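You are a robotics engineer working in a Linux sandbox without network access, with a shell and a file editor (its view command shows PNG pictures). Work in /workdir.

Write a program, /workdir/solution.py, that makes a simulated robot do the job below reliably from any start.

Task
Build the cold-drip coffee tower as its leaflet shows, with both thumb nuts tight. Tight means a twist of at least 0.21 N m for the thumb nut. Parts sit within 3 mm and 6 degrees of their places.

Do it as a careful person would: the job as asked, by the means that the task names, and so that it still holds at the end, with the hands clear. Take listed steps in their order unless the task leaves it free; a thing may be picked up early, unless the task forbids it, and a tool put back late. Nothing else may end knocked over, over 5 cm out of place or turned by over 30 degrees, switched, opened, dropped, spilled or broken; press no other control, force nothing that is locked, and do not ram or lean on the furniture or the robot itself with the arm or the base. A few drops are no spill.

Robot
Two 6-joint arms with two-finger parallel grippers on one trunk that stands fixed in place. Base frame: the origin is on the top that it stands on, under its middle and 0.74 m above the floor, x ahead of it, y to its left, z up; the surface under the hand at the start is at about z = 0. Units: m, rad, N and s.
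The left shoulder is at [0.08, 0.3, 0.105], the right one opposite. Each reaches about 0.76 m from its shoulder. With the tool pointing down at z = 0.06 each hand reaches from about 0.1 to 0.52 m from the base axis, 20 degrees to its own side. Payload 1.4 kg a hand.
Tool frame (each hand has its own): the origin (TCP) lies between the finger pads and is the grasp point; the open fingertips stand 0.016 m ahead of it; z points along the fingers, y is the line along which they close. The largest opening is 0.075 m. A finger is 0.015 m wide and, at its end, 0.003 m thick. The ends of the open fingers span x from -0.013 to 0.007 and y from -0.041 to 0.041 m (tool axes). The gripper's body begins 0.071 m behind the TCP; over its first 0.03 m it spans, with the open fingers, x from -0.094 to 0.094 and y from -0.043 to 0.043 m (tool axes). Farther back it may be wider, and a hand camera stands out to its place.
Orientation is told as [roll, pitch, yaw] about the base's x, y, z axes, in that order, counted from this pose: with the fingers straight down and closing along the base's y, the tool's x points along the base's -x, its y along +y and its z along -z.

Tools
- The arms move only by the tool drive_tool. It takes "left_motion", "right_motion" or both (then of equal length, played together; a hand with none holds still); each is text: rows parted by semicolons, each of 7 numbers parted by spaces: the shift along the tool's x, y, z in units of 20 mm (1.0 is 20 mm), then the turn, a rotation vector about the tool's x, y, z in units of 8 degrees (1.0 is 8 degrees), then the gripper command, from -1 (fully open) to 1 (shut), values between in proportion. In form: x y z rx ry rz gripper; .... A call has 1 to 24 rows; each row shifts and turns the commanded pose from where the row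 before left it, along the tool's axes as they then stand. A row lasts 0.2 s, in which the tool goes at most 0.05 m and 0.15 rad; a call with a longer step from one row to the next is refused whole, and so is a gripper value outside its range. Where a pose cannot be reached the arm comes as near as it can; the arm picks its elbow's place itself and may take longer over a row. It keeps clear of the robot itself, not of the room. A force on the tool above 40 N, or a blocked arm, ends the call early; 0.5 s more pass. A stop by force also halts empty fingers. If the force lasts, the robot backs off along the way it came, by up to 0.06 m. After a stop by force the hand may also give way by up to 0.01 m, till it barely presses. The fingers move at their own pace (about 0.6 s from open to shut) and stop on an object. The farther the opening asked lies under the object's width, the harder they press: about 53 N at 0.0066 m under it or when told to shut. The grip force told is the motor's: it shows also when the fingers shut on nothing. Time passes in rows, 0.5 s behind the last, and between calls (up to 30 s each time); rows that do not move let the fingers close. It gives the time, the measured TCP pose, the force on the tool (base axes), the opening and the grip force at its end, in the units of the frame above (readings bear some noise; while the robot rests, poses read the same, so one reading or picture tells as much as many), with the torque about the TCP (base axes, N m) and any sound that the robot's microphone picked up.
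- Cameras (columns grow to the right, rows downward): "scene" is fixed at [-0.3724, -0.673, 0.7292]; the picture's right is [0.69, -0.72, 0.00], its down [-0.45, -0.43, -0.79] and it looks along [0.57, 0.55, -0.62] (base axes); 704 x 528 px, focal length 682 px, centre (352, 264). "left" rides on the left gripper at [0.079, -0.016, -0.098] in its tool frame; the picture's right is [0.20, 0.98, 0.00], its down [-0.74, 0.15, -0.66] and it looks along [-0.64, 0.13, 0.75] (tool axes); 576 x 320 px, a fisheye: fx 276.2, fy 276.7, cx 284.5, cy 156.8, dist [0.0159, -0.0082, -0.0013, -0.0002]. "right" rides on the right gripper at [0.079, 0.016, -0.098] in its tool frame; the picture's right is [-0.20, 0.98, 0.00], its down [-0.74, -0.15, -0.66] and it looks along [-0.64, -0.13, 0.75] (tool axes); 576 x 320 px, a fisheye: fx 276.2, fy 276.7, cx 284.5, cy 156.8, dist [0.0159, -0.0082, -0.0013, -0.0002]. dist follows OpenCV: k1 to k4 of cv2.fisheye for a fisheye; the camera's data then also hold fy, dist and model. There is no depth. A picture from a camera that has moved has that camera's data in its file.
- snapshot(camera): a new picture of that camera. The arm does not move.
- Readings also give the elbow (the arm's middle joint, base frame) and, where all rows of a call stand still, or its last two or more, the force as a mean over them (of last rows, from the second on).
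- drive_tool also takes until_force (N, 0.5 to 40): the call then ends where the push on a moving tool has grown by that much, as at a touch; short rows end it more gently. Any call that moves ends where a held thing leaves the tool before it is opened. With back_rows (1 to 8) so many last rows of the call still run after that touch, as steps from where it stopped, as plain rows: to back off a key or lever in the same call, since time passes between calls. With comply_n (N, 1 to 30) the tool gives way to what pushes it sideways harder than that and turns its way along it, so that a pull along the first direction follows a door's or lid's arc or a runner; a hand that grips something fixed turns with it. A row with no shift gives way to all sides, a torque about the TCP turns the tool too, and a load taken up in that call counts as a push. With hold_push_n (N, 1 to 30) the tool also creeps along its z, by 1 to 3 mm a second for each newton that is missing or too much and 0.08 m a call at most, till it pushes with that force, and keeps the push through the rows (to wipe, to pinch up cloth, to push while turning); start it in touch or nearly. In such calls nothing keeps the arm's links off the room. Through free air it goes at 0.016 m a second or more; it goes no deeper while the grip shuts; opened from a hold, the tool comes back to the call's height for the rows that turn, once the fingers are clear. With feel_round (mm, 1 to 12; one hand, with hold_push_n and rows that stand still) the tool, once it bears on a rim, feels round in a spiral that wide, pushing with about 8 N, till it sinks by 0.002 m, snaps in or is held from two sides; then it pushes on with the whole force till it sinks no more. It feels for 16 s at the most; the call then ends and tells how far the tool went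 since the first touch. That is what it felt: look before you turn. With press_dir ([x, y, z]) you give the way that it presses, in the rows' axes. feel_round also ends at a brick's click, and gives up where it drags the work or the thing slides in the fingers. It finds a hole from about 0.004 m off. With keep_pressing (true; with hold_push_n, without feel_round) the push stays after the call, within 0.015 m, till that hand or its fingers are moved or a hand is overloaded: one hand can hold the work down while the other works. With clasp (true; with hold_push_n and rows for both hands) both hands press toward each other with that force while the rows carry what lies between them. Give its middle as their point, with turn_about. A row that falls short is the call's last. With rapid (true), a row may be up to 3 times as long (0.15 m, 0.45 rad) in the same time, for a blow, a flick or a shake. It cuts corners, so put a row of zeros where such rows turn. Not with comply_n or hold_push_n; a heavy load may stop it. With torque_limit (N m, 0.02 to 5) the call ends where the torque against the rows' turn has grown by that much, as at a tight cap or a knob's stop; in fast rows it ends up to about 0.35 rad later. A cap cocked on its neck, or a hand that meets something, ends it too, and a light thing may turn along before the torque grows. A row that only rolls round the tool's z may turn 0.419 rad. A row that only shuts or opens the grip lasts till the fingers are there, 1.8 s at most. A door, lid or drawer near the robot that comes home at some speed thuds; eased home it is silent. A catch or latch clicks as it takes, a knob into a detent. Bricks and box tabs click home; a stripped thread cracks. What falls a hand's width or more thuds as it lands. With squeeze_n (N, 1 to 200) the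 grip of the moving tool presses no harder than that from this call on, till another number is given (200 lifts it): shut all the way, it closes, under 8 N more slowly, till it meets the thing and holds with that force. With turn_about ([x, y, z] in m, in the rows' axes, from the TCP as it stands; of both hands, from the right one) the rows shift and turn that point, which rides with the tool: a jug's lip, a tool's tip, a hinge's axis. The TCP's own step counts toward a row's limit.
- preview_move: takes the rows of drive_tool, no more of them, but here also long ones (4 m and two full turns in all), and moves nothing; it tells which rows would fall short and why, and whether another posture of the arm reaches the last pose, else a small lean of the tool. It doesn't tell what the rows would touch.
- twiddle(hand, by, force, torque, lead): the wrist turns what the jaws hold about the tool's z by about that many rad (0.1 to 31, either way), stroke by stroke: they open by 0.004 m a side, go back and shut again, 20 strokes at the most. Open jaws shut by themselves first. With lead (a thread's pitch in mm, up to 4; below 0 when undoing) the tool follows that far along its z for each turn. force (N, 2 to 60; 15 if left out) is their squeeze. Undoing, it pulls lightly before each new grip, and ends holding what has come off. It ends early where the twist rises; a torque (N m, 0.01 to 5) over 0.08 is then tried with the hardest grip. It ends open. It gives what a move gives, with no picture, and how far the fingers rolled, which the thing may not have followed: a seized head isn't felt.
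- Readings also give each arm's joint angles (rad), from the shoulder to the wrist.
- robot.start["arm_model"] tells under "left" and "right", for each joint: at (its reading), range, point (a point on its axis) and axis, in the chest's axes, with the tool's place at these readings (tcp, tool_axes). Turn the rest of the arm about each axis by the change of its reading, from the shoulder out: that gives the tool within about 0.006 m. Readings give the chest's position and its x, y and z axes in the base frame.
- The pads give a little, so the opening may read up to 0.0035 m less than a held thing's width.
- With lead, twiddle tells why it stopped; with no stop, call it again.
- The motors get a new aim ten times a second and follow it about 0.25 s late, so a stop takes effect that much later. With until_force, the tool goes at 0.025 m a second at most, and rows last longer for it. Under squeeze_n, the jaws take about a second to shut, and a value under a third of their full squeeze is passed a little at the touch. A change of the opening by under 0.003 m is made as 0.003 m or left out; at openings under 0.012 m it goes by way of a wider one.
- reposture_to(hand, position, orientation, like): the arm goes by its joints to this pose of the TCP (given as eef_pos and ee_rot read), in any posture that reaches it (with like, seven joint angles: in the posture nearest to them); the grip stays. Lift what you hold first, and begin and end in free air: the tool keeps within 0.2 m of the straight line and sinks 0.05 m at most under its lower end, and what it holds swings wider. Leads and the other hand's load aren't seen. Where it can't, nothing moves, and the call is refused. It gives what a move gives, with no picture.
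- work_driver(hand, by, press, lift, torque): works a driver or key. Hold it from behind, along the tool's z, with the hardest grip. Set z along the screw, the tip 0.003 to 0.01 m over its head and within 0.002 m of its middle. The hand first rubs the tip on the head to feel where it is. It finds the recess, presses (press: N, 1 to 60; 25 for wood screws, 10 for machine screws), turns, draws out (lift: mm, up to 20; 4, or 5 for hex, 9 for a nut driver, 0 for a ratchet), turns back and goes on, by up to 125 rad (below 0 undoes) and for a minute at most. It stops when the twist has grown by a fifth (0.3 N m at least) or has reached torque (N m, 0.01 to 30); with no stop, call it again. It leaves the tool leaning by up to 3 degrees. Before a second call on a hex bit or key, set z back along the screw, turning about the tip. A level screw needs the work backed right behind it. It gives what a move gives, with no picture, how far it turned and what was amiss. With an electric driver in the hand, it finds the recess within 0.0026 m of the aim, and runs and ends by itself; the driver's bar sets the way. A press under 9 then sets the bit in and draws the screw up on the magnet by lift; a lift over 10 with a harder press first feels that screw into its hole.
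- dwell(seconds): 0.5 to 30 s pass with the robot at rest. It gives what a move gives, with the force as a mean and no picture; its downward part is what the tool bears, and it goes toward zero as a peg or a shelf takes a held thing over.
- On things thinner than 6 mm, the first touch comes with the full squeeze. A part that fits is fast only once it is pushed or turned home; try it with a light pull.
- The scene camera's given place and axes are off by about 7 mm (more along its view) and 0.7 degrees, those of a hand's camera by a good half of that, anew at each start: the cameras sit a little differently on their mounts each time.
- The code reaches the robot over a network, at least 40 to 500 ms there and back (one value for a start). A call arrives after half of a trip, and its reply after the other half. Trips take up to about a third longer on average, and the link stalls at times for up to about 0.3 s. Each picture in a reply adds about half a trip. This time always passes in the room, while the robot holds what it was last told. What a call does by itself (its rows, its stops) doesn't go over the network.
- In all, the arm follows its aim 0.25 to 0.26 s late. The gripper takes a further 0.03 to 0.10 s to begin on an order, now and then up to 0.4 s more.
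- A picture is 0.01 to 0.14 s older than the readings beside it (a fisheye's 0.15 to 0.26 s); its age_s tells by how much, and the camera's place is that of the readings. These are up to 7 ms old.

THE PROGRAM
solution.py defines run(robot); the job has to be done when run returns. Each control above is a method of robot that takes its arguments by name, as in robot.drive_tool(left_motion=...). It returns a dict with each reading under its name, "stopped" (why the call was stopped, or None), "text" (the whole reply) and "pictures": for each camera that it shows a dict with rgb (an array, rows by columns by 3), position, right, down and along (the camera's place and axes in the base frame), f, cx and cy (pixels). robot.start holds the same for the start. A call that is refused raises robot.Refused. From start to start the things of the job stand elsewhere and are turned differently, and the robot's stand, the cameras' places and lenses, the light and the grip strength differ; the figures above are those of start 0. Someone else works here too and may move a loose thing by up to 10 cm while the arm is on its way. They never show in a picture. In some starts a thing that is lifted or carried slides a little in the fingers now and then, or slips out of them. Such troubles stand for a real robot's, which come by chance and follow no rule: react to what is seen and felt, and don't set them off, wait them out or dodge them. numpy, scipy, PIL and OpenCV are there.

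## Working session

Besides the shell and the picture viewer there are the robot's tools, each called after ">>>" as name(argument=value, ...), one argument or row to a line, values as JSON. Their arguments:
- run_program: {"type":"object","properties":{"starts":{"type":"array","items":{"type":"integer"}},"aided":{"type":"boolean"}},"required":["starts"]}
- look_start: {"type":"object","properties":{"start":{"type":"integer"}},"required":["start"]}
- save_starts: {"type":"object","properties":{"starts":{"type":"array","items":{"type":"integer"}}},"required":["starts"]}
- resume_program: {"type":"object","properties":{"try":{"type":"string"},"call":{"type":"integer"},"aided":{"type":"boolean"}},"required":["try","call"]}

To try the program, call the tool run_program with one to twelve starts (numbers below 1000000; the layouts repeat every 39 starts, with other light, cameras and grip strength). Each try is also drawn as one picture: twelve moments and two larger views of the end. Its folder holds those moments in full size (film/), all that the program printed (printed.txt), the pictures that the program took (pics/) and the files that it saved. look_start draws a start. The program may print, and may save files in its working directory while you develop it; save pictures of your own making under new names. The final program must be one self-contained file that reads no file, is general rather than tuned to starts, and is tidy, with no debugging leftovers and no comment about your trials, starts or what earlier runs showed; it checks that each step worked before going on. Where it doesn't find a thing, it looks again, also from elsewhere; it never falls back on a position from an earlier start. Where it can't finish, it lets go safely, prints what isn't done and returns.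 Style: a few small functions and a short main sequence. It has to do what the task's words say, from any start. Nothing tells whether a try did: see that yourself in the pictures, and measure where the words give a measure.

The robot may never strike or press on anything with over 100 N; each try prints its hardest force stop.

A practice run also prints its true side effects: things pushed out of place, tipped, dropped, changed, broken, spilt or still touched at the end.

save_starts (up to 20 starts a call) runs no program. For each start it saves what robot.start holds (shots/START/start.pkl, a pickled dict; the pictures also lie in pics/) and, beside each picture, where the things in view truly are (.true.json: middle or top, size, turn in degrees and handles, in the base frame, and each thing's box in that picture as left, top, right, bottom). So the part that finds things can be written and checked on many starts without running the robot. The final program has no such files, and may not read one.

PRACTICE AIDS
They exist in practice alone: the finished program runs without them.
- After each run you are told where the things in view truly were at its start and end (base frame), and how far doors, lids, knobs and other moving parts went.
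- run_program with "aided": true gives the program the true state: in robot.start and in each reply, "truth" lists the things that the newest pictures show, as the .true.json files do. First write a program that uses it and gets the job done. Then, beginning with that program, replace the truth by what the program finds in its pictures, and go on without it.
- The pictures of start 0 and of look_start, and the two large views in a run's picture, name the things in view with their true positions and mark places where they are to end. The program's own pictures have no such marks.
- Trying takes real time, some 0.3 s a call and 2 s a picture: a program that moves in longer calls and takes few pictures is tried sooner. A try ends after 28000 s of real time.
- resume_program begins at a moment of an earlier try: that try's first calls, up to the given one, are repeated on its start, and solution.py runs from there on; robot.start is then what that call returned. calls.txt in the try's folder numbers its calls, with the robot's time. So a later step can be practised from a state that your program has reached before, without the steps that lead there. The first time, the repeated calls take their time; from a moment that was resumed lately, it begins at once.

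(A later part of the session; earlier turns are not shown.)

>>> run_program(
  starts=[35,0,12,3,5,11,1,9,2,17,22,20],
  aided=true,
)

```text
start 35: the program ran to its end; ended at 63 s after 44 calls; force stops 0; side effects: none; picture: runs/015_start35/film.png
truly, at the start (base frame, m): tower base middle [0.294, -0.113, 0.12], turned -90.0 degrees; coffee carafe middle [0.402, 0.022, 0.043], turned 79.0 degrees; spacer tube middle [0.228, -0.283, 0.05], turned -90.0 degrees; spacer tube middle [0.293, -0.283, 0.05], turned -90.0 degrees; spacer tube middle [0.228, -0.343, 0.05], turned -90.0 degrees; spacer tube middle [0.293, -0.343, 0.05], turned -90.0 degrees; tower shelf middle [0.216, 0.147, 0.015], turned -90.0 degrees; tower shelf middle [0.316, 0.146, 0.015], turned -90.0 degrees; grounds cylinder middle [0.267, 0.288, 0.037], turned 97.0 degrees; coffee strainer middle [0.427, 0.209, 0.033], turned -171.0 degrees; water flask middle [0.418, -0.441, 0.05], turned 109.0 degrees; flask lid middle [0.482, -0.248, 0.025], turned 88.0 degrees; thumb nut middle [0.173, -0.167, 0.017], turned 170.0 degrees; thumb nut middle [0.415, -0.166, 0.017], turned 152.0 degrees; blue work board middle [0.329, -0.114, 0.016], turned -90.0 degrees; coffee tower leaflet middle [0.603, 0.17, 0.133], turned -90.0 degrees
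truly, at the end (base frame, m): tower base middle [0.294, -0.113, 0.12], turned -90.0 degrees; coffee carafe middle [0.402, 0.022, 0.043], turned 79.0 degrees; spacer tube middle [0.228, -0.283, 0.05], turned -90.0 degrees; spacer tube middle [0.293, -0.283, 0.05], turned -90.0 degrees; spacer tube middle [0.228, -0.343, 0.05], turned -90.0 degrees; spacer tube middle [0.293, -0.343, 0.05], turned -90.0 degrees; tower shelf middle [0.216, 0.147, 0.015], turned -90.0 degrees; tower shelf middle [0.316, 0.146, 0.015], turned -90.0 degrees; grounds cylinder middle [0.267, 0.288, 0.037], turned 97.0 degrees; coffee strainer middle [0.427, 0.209, 0.033], turned -171.0 degrees; water flask middle [0.418, -0.441, 0.05], turned 109.0 degrees; flask lid middle [0.482, -0.248, 0.025], turned 88.0 degrees; thumb nut middle [0.173, -0.167, 0.017], turned 170.0 degrees; thumb nut middle [0.415, -0.166, 0.017], turned 152.0 degrees; blue work board middle [0.329, -0.114, 0.016], turned -90.0 degrees; coffee tower leaflet middle [0.603, 0.17, 0.133], turned -90.0 degrees
CRASH

start 0: the program did not end by itself; ended at 61 s after 44 calls; force stops 0; side effects: none; picture: runs/015_start0/film.png
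truly, at the start (base frame, m): tower base middle [0.348, -0.119, 0.12], turned -98.0 degrees; coffee carafe middle [0.433, 0.224, 0.043], turned 56.0 degrees; spacer tube middle [0.223, -0.311, 0.05], turned -90.0 degrees; spacer tube middle [0.288, -0.311, 0.05], turned -90.0 degrees; spacer tube middle [0.223, -0.371, 0.05], turned -90.0 degrees; spacer tube middle [0.288, -0.371, 0.05], turned -90.0 degrees; tower shelf middle [0.161, 0.088, 0.015], turned 65.0 degrees; tower shelf middle [0.305, 0.119, 0.015], turned -90.0 degrees; grounds cylinder middle [0.19, -0.133, 0.037], turned 173.0 degrees; coffee strainer middle [0.245, 0.249, 0.033], turned 80.0 degrees; water flask middle [0.475, -0.162, 0.05], turned -31.0 degrees; flask lid middle [0.367, -0.435, 0.025], turned -104.0 degrees; thumb nut middle [0.165, -0.503, 0.017], turned -111.0 degrees; thumb nut middle [0.393, -0.266, 0.017], turned 155.0 degrees; blue work board middle [0.322, -0.141, 0.016], turned -90.0 degrees; coffee tower leaflet middle [0.603, 0.17, 0.133], turned -90.0 degrees
truly, at the end (base frame, m): tower base middle [0.348, -0.119, 0.12], turned -98.0 degrees; coffee carafe middle [0.433, 0.224, 0.043], turned 56.0 degrees; spacer tube middle [0.223, -0.311, 0.05], turned -90.0 degrees; spacer tube middle [0.288, -0.311, 0.05], turned -90.0 degrees; spacer tube middle [0.223, -0.371, 0.05], turned -90.0 degrees; spacer tube middle [0.288, -0.371, 0.05], turned -90.0 degrees; tower shelf middle [0.161, 0.088, 0.015], turned 65.0 degrees; tower shelf middle [0.305, 0.119, 0.015], turned -90.0 degrees; grounds cylinder middle [0.19, -0.133, 0.037], turned 173.0 degrees; coffee strainer middle [0.245, 0.249, 0.033], turned 80.0 degrees; water flask middle [0.475, -0.162, 0.05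], turned -31.0 degrees; flask lid middle [0.367, -0.435, 0.025], turned -104.0 degrees; thumb nut middle [0.165, -0.503, 0.017], turned -111.0 degrees; thumb nut middle [0.393, -0.266, 0.017], turned 155.0 degrees; blue work board middle [0.322, -0.141, 0.016], turned -90.0 degrees; coffee tower leaflet middle [0.603, 0.17, 0.133], turned -90.0 degrees

start 12: the program ran to its end; ended at 59 s after 44 calls; force stops 0; side effects: none; picture: runs/015_start12/film.png
truly, at the start (base frame, m): tower base middle [0.3, -0.01, 0.12], turned -90.0 degrees; coffee carafe middle [0.453, 0.055, 0.043], turned -75.0 degrees; spacer tube middle [0.235, -0.18, 0.05], turned -90.0 degrees; spacer tube middle [0.3, -0.18, 0.05], turned -90.0 degrees; spacer tube middle [0.235, -0.24, 0.05], turned -90.0 degrees; spacer tube middle [0.3, -0.24, 0.05], turned -90.0 degrees; tower shelf middle [0.164, -0.05, 0.014], turned -78.0 degrees; tower shelf middle [0.228, 0.29, 0.015], turned -47.0 degrees; grounds cylinder middle [0.44, 0.316, 0.037], turned -112.0 degrees; coffee strainer middle [0.453, 0.403, 0.033], turned -23.0 degrees; water flask middle [0.419, -0.048, 0.05], turned -88.0 degrees; flask lid middle [0.231, -0.313, 0.025], turned -166.0 degrees; thumb nut middle [0.39, -0.369, 0.017], turned -97.0 degrees; thumb nut middle [0.341, -0.226, 0.017], turned -113.0 degrees; coffee tower leaflet middle [0.603, 0.27, 0.133], turned -90.0 degrees; blue work board middle [0.335, -0.01, 0.016], turned -90.0 degrees
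truly, at the end (base frame, m): tower base middle [0.3, -0.01, 0.12], turned -90.0 degrees; coffee carafe middle [0.453, 0.055, 0.043], turned -75.0 degrees; spacer tube middle [0.235, -0.18, 0.05], turned -90.0 degrees; spacer tube middle [0.3, -0.18, 0.05], turned -90.0 degrees; spacer tube middle [0.235, -0.24, 0.05], turned -90.0 degrees; spacer tube middle [0.3, -0.24, 0.05], turned -90.0 degrees; tower shelf middle [0.164, -0.05, 0.014], turned -78.0 degrees; tower shelf middle [0.228, 0.29, 0.015], turned -47.0 degrees; grounds cylinder middle [0.44, 0.316, 0.037], turned -112.0 degrees; coffee strainer middle [0.453, 0.403, 0.033], turned -23.0 degrees; water flask middle [0.419, -0.048, 0.05], turned -88.0 degrees; flask lid middle [0.231, -0.313, 0.025], turned -166.0 degrees; thumb nut middle [0.39, -0.369, 0.017], turned -97.0 degrees; thumb nut middle [0.341, -0.226, 0.017], turned -113.0 degrees; coffee tower leaflet middle [0.603, 0.27, 0.133], turned -90.0 degrees; blue work board middle [0.335, -0.01, 0.016], turned -90.0 degrees
CRASH

start 3: the program ran to its end; ended at 53 s after 44 calls; force stops 0; side effects: none; picture: runs/015_start3/film.png
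truly, at the start (base frame, m): tower base middle [0.3, 0.19, 0.12], turned -90.0 degrees; coffee carafe middle [0.194, 0.16, 0.043], turned -68.0 degrees; spacer tube middle [0.235, 0.02, 0.05], turned -90.0 degrees; spacer tube middle [0.3, 0.02, 0.05], turned -90.0 degrees; spacer tube middle [0.235, -0.04, 0.05], turned -90.0 degrees; spacer tube middle [0.3, -0.04, 0.05], turned -90.0 degrees; tower shelf middle [0.159, 0.513, 0.013], turned 124.0 degrees; tower shelf middle [0.32, 0.45, 0.015], turned -90.0 degrees; grounds cylinder middle [0.46, 0.296, 0.037], turned 8.0 degrees; coffee strainer middle [0.37, 0.636, 0.029], turned -115.0 degrees; water flask middle [0.431, 0.167, 0.05], turned 88.0 degrees; flask lid middle [0.359, -0.134, 0.025], turned 100.0 degrees; thumb nut middle [0.357, -0.199, 0.017], turned -103.0 degrees; thumb nut middle [0.195, 0.022, 0.017], turned -112.0 degrees; blue work board middle [0.335, 0.19, 0.016], turned -90.0 degrees; coffee tower leaflet middle [0.603, 0.47, 0.133], turned -90.0 degrees
truly, at the end (base frame, m): tower base middle [0.3, 0.19, 0.12], turned -90.0 degrees; coffee carafe middle [0.194, 0.16, 0.043], turned -68.0 degrees; spacer tube middle [0.235, 0.02, 0.05], turned -90.0 degrees; spacer tube middle [0.3, 0.02, 0.05], turned -90.0 degrees; spacer tube middle [0.235, -0.04, 0.05], turned -90.0 degrees; spacer tube middle [0.3, -0.04, 0.05], turned -90.0 degrees; tower shelf middle [0.159, 0.513, 0.013], turned 124.0 degrees; tower shelf middle [0.32, 0.45, 0.015], turned -90.0 degrees; grounds cylinder middle [0.46, 0.296, 0.037], turned 8.0 degrees; coffee strainer middle [0.37, 0.636, 0.029], turned -115.0 degrees; water flask middle [0.431, 0.167, 0.05], turned 88.0 degrees; flask lid middle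 [0.359, -0.134, 0.025], turned 100.0 degrees; thumb nut middle [0.357, -0.199, 0.017], turned -103.0 degrees; thumb nut middle [0.195, 0.022, 0.017], turned -112.0 degrees; blue work board middle [0.335, 0.19, 0.016], turned -90.0 degrees; coffee tower leaflet middle [0.603, 0.47, 0.133], turned -90.0 degrees
CRASH

start 5: the program ran to its end; ended at 50 s after 44 calls; force stops 0; side effects: none; picture: runs/015_start5/film.png
truly, at the start (base frame, m): tower base middle [0.25, -0.06, 0.12], turned -90.0 degrees; coffee carafe middle [0.375, 0.021, 0.043], turned 41.0 degrees; spacer tube middle [0.185, -0.23, 0.05], turned -90.0 degrees; spacer tube middle [0.25, -0.23, 0.05], turned -90.0 degrees; spacer tube middle [0.185, -0.29, 0.05], turned -90.0 degrees; spacer tube middle [0.25, -0.29, 0.05], turned -90.0 degrees; tower shelf middle [0.116, -0.012, 0.014], turned 100.0 degrees; tower shelf middle [0.27, 0.2, 0.015], turned -90.0 degrees; grounds cylinder middle [0.37, 0.21, 0.037], turned -90.0 degrees; coffee strainer middle [0.125, 0.159, 0.033], turned 176.0 degrees; water flask middle [0.459, -0.335, 0.04], turned -98.0 degrees; flask lid middle [0.355, -0.405, 0.025], turned 82.0 degrees; thumb nut middle [0.289, -0.216, 0.017], turned -174.0 degrees; thumb nut middle [0.197, -0.413, 0.017], turned 35.0 degrees; coffee tower leaflet middle [0.553, 0.22, 0.133], turned -90.0 degrees; blue work board middle [0.285, -0.06, 0.016], turned -90.0 degrees
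truly, at the end (base frame, m): tower base middle [0.25, -0.06, 0.12], turned -90.0 degrees; coffee carafe middle [0.375, 0.021, 0.043], turned 41.0 degrees; spacer tube middle [0.185, -0.23, 0.05], turned -90.0 degrees; spacer tube middle [0.25, -0.23, 0.05], turned -90.0 degrees; spacer tube middle [0.185, -0.29, 0.05], turned -90.0 degrees; spacer tube middle [0.25, -0.29, 0.05], turned -90.0 degrees; tower shelf middle [0.116, -0.012, 0.014], turned 100.0 degrees; tower shelf middle [0.27, 0.2, 0.015], turned -90.0 degrees; grounds cylinder middle [0.37, 0.21, 0.037], turned -90.0 degrees; coffee strainer middle [0.125, 0.159, 0.033], turned 176.0 degrees; water flask middle [0.459, -0.335, 0.04], turned -98.0 degrees; flask lid middle [0.355, -0.405, 0.025], turned 82.0 degrees; thumb nut middle [0.289, -0.216, 0.017], turned -174.0 degrees; thumb nut middle [0.197, -0.413, 0.017], turned 35.0 degrees; coffee tower leaflet middle [0.553, 0.22, 0.133], turned -90.0 degrees; blue work board middle [0.285, -0.06, 0.016], turned -90.0 degrees
CRASH

start 11: the program ran to its end; ended at 50 s after 44 calls; force stops 0; side effects: none; picture: runs/015_start11/film.png
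truly, at the start (base frame, m): tower base middle [0.228, 0.108, 0.12], turned -82.0 degrees; coffee carafe middle [0.494, 0.066, 0.04], turned -134.0 degrees; spacer tube middle [0.213, -0.068, 0.05], turned -91.0 degrees; spacer tube middle [0.278, -0.069, 0.05], turned -91.0 degrees; spacer tube middle [0.212, -0.128, 0.05], turned -91.0 degrees; spacer tube middle [0.277, -0.129, 0.05], turned -91.0 degrees; tower shelf middle [0.174, 0.433, 0.015], turned -102.0 degrees; tower shelf middle [0.314, 0.395, 0.015], turned 85.0 degrees; grounds cylinder middle [0.448, 0.284, 0.037], turned -5.0 degrees; coffee strainer middle [0.339, 0.202, 0.033], turned 11.0 degrees; water flask middle [0.393, -0.09, 0.051], turned -91.0 degrees; flask lid middle [0.445, -0.184, 0.025], turned 161.0 degrees; thumb nut middle [0.164, -0.076, 0.017], turned -80.0 degrees; thumb nut middle [0.335, -0.068, 0.017], turned -13.0 degrees; coffee tower leaflet middle [0.603, 0.37, 0.133], turned -90.0 degrees; blue work board middle [0.316, 0.101, 0.016], turned -91.0 degrees
truly, at the end (base frame, m): tower base middle [0.228, 0.108, 0.12], turned -82.0 degrees; coffee carafe middle [0.494, 0.066, 0.04], turned -134.0 degrees; spacer tube middle [0.213, -0.068, 0.05], turned -91.0 degrees; spacer tube middle [0.278, -0.069, 0.05], turned -91.0 degrees; spacer tube middle [0.212, -0.128, 0.05], turned -91.0 degrees; spacer tube middle [0.277, -0.129, 0.05], turned -91.0 degrees; tower shelf middle [0.174, 0.433, 0.015], turned -102.0 degrees; tower shelf middle [0.314, 0.395, 0.015], turned 85.0 degrees; grounds cylinder middle [0.448, 0.284, 0.037], turned -5.0 degrees; coffee strainer middle [0.339, 0.202, 0.033], turned 11.0 degrees; water flask middle [0.393, -0.09, 0.051], turned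 -91.0 degrees; flask lid middle [0.445, -0.184, 0.025], turned 161.0 degrees; thumb nut middle [0.164, -0.076, 0.017], turned -80.0 degrees; thumb nut middle [0.335, -0.068, 0.017], turned -13.0 degrees; blue work board middle [0.316, 0.101, 0.016], turned -91.0 degrees; coffee tower leaflet middle [0.603, 0.37, 0.133], turned -90.0 degrees
CRASH

start 1: the program did not end by itself; ended at 61 s after 44 calls; force stops 0; side effects: none; picture: runs/015_start1/film.png
truly, at the start (base frame, m): tower base middle [0.236, 0.207, 0.12], turned -12.0 degrees; coffee carafe middle [0.426, 0.106, 0.043], turned 12.0 degrees; spacer tube middle [0.22, 0.015, 0.05], turned -90.0 degrees; spacer tube middle [0.285, 0.014, 0.05], turned -90.0 degrees; spacer tube middle [0.22, -0.045, 0.05], turned -90.0 degrees; spacer tube middle [0.285, -0.046, 0.05], turned -90.0 degrees; tower shelf middle [0.165, 0.534, 0.015], turned 84.0 degrees; tower shelf middle [0.338, 0.457, 0.015], turned 178.0 degrees; grounds cylinder middle [0.188, 0.358, 0.037], turned 56.0 degrees; coffee strainer middle [0.448, 0.571, 0.033], turned -158.0 degrees; water flask middle [0.168, -0.101, 0.05], turned 0.0 degrees; flask lid middle [0.431, -0.068, 0.025], turned 57.0 degrees; thumb nut middle [0.331, -0.158, 0.017], turned -107.0 degrees; thumb nut middle [0.237, -0.101, 0.017], turned 131.0 degrees; blue work board middle [0.321, 0.184, 0.016], turned -90.0 degrees; coffee tower leaflet middle [0.603, 0.47, 0.133], turned -90.0 degrees
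truly, at the end (base frame, m): tower base middle [0.236, 0.207, 0.12], turned -12.0 degrees; coffee carafe middle [0.426, 0.106, 0.043], turned 12.0 degrees; spacer tube middle [0.22, 0.015, 0.05], turned -90.0 degrees; spacer tube middle [0.285, 0.014, 0.05], turned -90.0 degrees; spacer tube middle [0.22, -0.045, 0.05], turned -90.0 degrees; spacer tube middle [0.285, -0.046, 0.05], turned -90.0 degrees; tower shelf middle [0.165, 0.534, 0.015], turned 84.0 degrees; tower shelf middle [0.338, 0.457, 0.015], turned 178.0 degrees; grounds cylinder middle [0.188, 0.358, 0.037], turned 56.0 degrees; coffee strainer middle [0.448, 0.571, 0.033], turned -158.0 degrees; water flask middle [0.168, -0.101, 0.05], turned 0.0 degrees; flask lid middle [0.431, -0.068, 0.025], turned 57.0 degrees; thumb nut middle [0.331, -0.158, 0.017], turned -107.0 degrees; thumb nut middle [0.237, -0.101, 0.017], turned 131.0 degrees; blue work board middle [0.321, 0.184, 0.016], turned -90.0 degrees; coffee tower leaflet middle [0.603, 0.47, 0.133], turned -90.0 degrees

start 9: the program ran to its end; ended at 54 s after 44 calls; force stops 0; side effects: none; picture: runs/015_start9/film.png
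truly, at the start (base frame, m): tower base middle [0.3, 0.19, 0.12], turned -90.0 degrees; coffee carafe middle [0.444, 0.551, 0.043], turned -61.0 degrees; spacer tube middle [0.235, 0.02, 0.05], turned -90.0 degrees; spacer tube middle [0.3, 0.02, 0.05], turned -90.0 degrees; spacer tube middle [0.235, -0.04, 0.05], turned -90.0 degrees; spacer tube middle [0.3, -0.04, 0.05], turned -90.0 degrees; tower shelf middle [0.162, 0.479, 0.014], turned -138.0 degrees; tower shelf middle [0.32, 0.45, 0.015], turned -90.0 degrees; grounds cylinder middle [0.413, 0.408, 0.037], turned -96.0 degrees; coffee strainer middle [0.434, 0.3, 0.033], turned 17.0 degrees; water flask middle [0.173, 0.22, 0.05], turned -89.0 degrees; flask lid middle [0.421, 0.123, 0.025], turned 59.0 degrees; thumb nut middle [0.187, 0.086, 0.017], turned -66.0 degrees; thumb nut middle [0.507, -0.146, 0.012], turned 39.0 degrees; blue work board middle [0.335, 0.19, 0.016], turned -90.0 degrees; coffee tower leaflet middle [0.603, 0.47, 0.133], turned -90.0 degrees
truly, at the end (base frame, m): tower base middle [0.3, 0.19, 0.12], turned -90.0 degrees; coffee carafe middle [0.444, 0.551, 0.043], turned -61.0 degrees; spacer tube middle [0.235, 0.02, 0.05], turned -90.0 degrees; spacer tube middle [0.3, 0.02, 0.05], turned -90.0 degrees; spacer tube middle [0.235, -0.04, 0.05], turned -90.0 degrees; spacer tube middle [0.3, -0.04, 0.05], turned -90.0 degrees; tower shelf middle [0.162, 0.479, 0.014], turned -138.0 degrees; tower shelf middle [0.32, 0.45, 0.015], turned -90.0 degrees; grounds cylinder middle [0.413, 0.408, 0.037], turned -96.0 degrees; coffee strainer middle [0.434, 0.3, 0.033], turned 17.0 degrees; water flask middle [0.173, 0.22, 0.05], turned -89.0 degrees; flask lid middle [0.421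, 0.123, 0.025], turned 59.0 degrees; thumb nut middle [0.187, 0.086, 0.017], turned -66.0 degrees; thumb nut middle [0.507, -0.146, 0.012], turned 39.0 degrees; blue work board middle [0.335, 0.19, 0.016], turned -90.0 degrees; coffee tower leaflet middle [0.603, 0.47, 0.133], turned -90.0 degrees
CRASH

start 2: the program did not end by itself; ended at 50 s after 44 calls; force stops 0; side effects: none; picture: runs/015_start2/film.png
truly, at the start (base frame, m): tower base middle [0.258, -0.079, 0.12], turned 57.0 degrees; coffee carafe middle [0.454, -0.044, 0.043], turned -154.0 degrees; spacer tube middle [0.235, -0.28, 0.05], turned -90.0 degrees; spacer tube middle [0.3, -0.28, 0.05], turned -90.0 degrees; spacer tube middle [0.235, -0.34, 0.05], turned -90.0 degrees; spacer tube middle [0.3, -0.34, 0.05], turned -90.0 degrees; tower shelf middle [0.175, 0.185, 0.015], turned 96.0 degrees; tower shelf middle [0.32, 0.15, 0.015], turned -90.0 degrees; grounds cylinder middle [0.437, 0.091, 0.037], turned -176.0 degrees; coffee strainer middle [0.41, 0.308, 0.033], turned 46.0 degrees; water flask middle [0.307, -0.227, 0.039], turned -112.0 degrees; flask lid middle [0.248, -0.479, 0.025], turned 84.0 degrees; thumb nut middle [0.437, -0.13, 0.017], turned 27.0 degrees; thumb nut middle [0.426, -0.487, 0.017], turned 6.0 degrees; blue work board middle [0.335, -0.11, 0.016], turned -90.0 degrees; coffee tower leaflet middle [0.603, 0.17, 0.133], turned -90.0 degrees
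truly, at the end (base frame, m): tower base middle [0.258, -0.079, 0.12], turned 57.0 degrees; coffee carafe middle [0.454, -0.044, 0.043], turned -154.0 degrees; spacer tube middle [0.235, -0.28, 0.05], turned -90.0 degrees; spacer tube middle [0.3, -0.28, 0.05], turned -90.0 degrees; spacer tube middle [0.235, -0.34, 0.05], turned -90.0 degrees; spacer tube middle [0.3, -0.34, 0.05], turned -90.0 degrees; tower shelf middle [0.175, 0.185, 0.015], turned 96.0 degrees; tower shelf middle [0.32, 0.15, 0.015], turned -90.0 degrees; grounds cylinder middle [0.437, 0.091, 0.037], turned -176.0 degrees; coffee strainer middle [0.41, 0.308, 0.033], turned 46.0 degrees; water flask middle [0.307, -0.227, 0.039], turned -112.0 degrees; flask lid middle [0.248, -0.479, 0.025], turned 84.0 degrees; thumb nut middle [0.437, -0.13, 0.017], turned 27.0 degrees; thumb nut middle [0.426, -0.487, 0.017], turned 6.0 degrees; blue work board middle [0.335, -0.11, 0.016], turned -90.0 degrees; coffee tower leaflet middle [0.603, 0.17, 0.133], turned -90.0 degrees

start 17: the program ran to its end; ended at 63 s after 44 calls; force stops 0; side effects: none; picture: runs/015_start17/film.png
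truly, at the start (base frame, m): tower base middle [0.207, -0.05, 0.12], turned 35.0 degrees; coffee carafe middle [0.418, 0.176, 0.043], turned -173.0 degrees; spacer tube middle [0.235, -0.18, 0.05], turned -90.0 degrees; spacer tube middle [0.3, -0.18, 0.05], turned -90.0 degrees; spacer tube middle [0.235, -0.24, 0.05], turned -90.0 degrees; spacer tube middle [0.3, -0.24, 0.05], turned -90.0 degrees; tower shelf middle [0.28, 0.395, 0.015], turned 1.0 degrees; tower shelf middle [0.276, 0.196, 0.015], turned -83.0 degrees; grounds cylinder middle [0.113, 0.105, 0.025], turned -91.0 degrees; coffee strainer middle [0.402, 0.291, 0.033], turned 26.0 degrees; water flask middle [0.441, -0.036, 0.05], turned 156.0 degrees; flask lid middle [0.491, -0.146, 0.025], turned -17.0 degrees; thumb nut middle [0.184, -0.221, 0.017], turned 2.0 degrees; thumb nut middle [0.446, -0.323, 0.017], turned 9.0 degrees; coffee tower leaflet middle [0.603, 0.27, 0.133], turned -90.0 degrees; blue work board middle [0.335, -0.01, 0.016], turned -90.0 degrees
truly, at the end (base frame, m): tower base middle [0.207, -0.05, 0.12], turned 35.0 degrees; coffee carafe middle [0.418, 0.176, 0.043], turned -173.0 degrees; spacer tube middle [0.235, -0.18, 0.05], turned -90.0 degrees; spacer tube middle [0.3, -0.18, 0.05], turned -90.0 degrees; spacer tube middle [0.235, -0.24, 0.05], turned -90.0 degrees; spacer tube middle [0.3, -0.24, 0.05], turned -90.0 degrees; tower shelf middle [0.28, 0.395, 0.015], turned 1.0 degrees; tower shelf middle [0.276, 0.196, 0.015], turned -83.0 degrees; grounds cylinder middle [0.113, 0.105, 0.025], turned -91.0 degrees; coffee strainer middle [0.402, 0.291, 0.033], turned 26.0 degrees; water flask middle [0.441, -0.036, 0.05], turned 156.0 degrees; flask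 lid middle [0.491, -0.146, 0.025], turned -17.0 degrees; thumb nut middle [0.184, -0.221, 0.017], turned 2.0 degrees; thumb nut middle [0.446, -0.323, 0.017], turned 9.0 degrees; coffee tower leaflet middle [0.603, 0.27, 0.133], turned -90.0 degrees; blue work board middle [0.335, -0.01, 0.016], turned -90.0 degrees
CRASH

start 22: the program ran to its end; ended at 67 s after 44 calls; force stops 0; side effects: none; picture: runs/015_start22/film.png
truly, at the start (base frame, m): tower base middle [0.153, 0.072, 0.116], turned 76.0 degrees; coffee carafe middle [0.38, 0.534, 0.04], turned 104.0 degrees; spacer tube middle [0.235, -0.08, 0.05], turned -90.0 degrees; spacer tube middle [0.3, -0.08, 0.05], turned -90.0 degrees; spacer tube middle [0.235, -0.14, 0.05], turned -90.0 degrees; spacer tube middle [0.3, -0.14, 0.05], turned -90.0 degrees; tower shelf middle [0.162, 0.431, 0.014], turned 154.0 degrees; tower shelf middle [0.32, 0.35, 0.015], turned -90.0 degrees; grounds cylinder middle [0.336, 0.189, 0.037], turned -22.0 degrees; coffee strainer middle [0.442, 0.184, 0.033], turned -119.0 degrees; water flask middle [0.488, 0.09, 0.05], turned 164.0 degrees; flask lid middle [0.407, -0.177, 0.025], turned 11.0 degrees; thumb nut middle [0.417, -0.255, 0.017], turned 172.0 degrees; thumb nut middle [0.249, -0.208, 0.017], turned -5.0 degrees; coffee tower leaflet middle [0.603, 0.37, 0.133], turned -90.0 degrees; blue work board middle [0.335, 0.09, 0.016], turned -90.0 degrees
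truly, at the end (base frame, m): tower base middle [0.153, 0.072, 0.116], turned 76.0 degrees; coffee carafe middle [0.38, 0.534, 0.04], turned 104.0 degrees; spacer tube middle [0.235, -0.08, 0.05], turned -90.0 degrees; spacer tube middle [0.3, -0.08, 0.05], turned -90.0 degrees; spacer tube middle [0.235, -0.14, 0.05], turned -90.0 degrees; spacer tube middle [0.3, -0.14, 0.05], turned -90.0 degrees; tower shelf middle [0.162, 0.431, 0.014], turned 154.0 degrees; tower shelf middle [0.32, 0.35, 0.015], turned -90.0 degrees; grounds cylinder middle [0.336, 0.189, 0.037], turned -22.0 degrees; coffee strainer middle [0.442, 0.184, 0.033], turned -119.0 degrees; water flask middle [0.488, 0.09, 0.05], turned 164.0 degrees; flask lid middle [0.407, -0.177, 0.025], turned 11.0 degrees; thumb nut middle [0.417, -0.255, 0.017], turned 172.0 degrees; thumb nut middle [0.249, -0.208, 0.017], turned -5.0 degrees; blue work board middle [0.335, 0.09, 0.016], turned -90.0 degrees; coffee tower leaflet middle [0.603, 0.37, 0.133], turned -90.0 degrees
CRASH

start 20: the program ran to its end; ended at 58 s after 44 calls; force stops 0; side effects: none; picture: runs/015_start20/film.png
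truly, at the start (base frame, m): tower base middle [0.281, 0.124, 0.12], turned -79.0 degrees; coffee carafe middle [0.432, 0.238, 0.043], turned -172.0 degrees; spacer tube middle [0.231, -0.083, 0.05], turned -90.0 degrees; spacer tube middle [0.296, -0.084, 0.05], turned -90.0 degrees; spacer tube middle [0.231, -0.143, 0.05], turned -90.0 degrees; spacer tube middle [0.296, -0.144, 0.05], turned -90.0 degrees; tower shelf middle [0.217, 0.347, 0.015], turned -90.0 degrees; tower shelf middle [0.317, 0.346, 0.015], turned -90.0 degrees; grounds cylinder middle [0.28, 0.486, 0.037], turned -22.0 degrees; coffee strainer middle [0.455, 0.475, 0.033], turned -126.0 degrees; water flask middle [0.488, 0.078, 0.05], turned -43.0 degrees; flask lid middle [0.361, -0.031, 0.025], turned 86.0 degrees; thumb nut middle [0.304, -0.308, 0.017], turned -93.0 degrees; thumb nut middle [0.159, -0.151, 0.012], turned 80.0 degrees; coffee tower leaflet middle [0.603, 0.37, 0.133], turned -90.0 degrees; blue work board middle [0.331, 0.086, 0.016], turned -90.0 degrees
truly, at the end (base frame, m): tower base middle [0.281, 0.124, 0.12], turned -79.0 degrees; coffee carafe middle [0.432, 0.238, 0.043], turned -172.0 degrees; spacer tube middle [0.231, -0.083, 0.05], turned -90.0 degrees; spacer tube middle [0.296, -0.084, 0.05], turned -90.0 degrees; spacer tube middle [0.231, -0.143, 0.05], turned -90.0 degrees; spacer tube middle [0.296, -0.144, 0.05], turned -90.0 degrees; tower shelf middle [0.217, 0.347, 0.015], turned -90.0 degrees; tower shelf middle [0.317, 0.346, 0.015], turned -90.0 degrees; grounds cylinder middle [0.28, 0.486, 0.037], turned -22.0 degrees; coffee strainer middle [0.455, 0.475, 0.033], turned -126.0 degrees; water flask middle [0.488, 0.078, 0.05],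 turned -43.0 degrees; flask lid middle [0.361, -0.031, 0.025], turned 86.0 degrees; thumb nut middle [0.304, -0.308, 0.017], turned -93.0 degrees; thumb nut middle [0.159, -0.151, 0.012], turned 80.0 degrees; blue work board middle [0.331, 0.086, 0.016], turned -90.0 degrees; coffee tower leaflet middle [0.603, 0.37, 0.133], turned -90.0 degrees
CRASH
```

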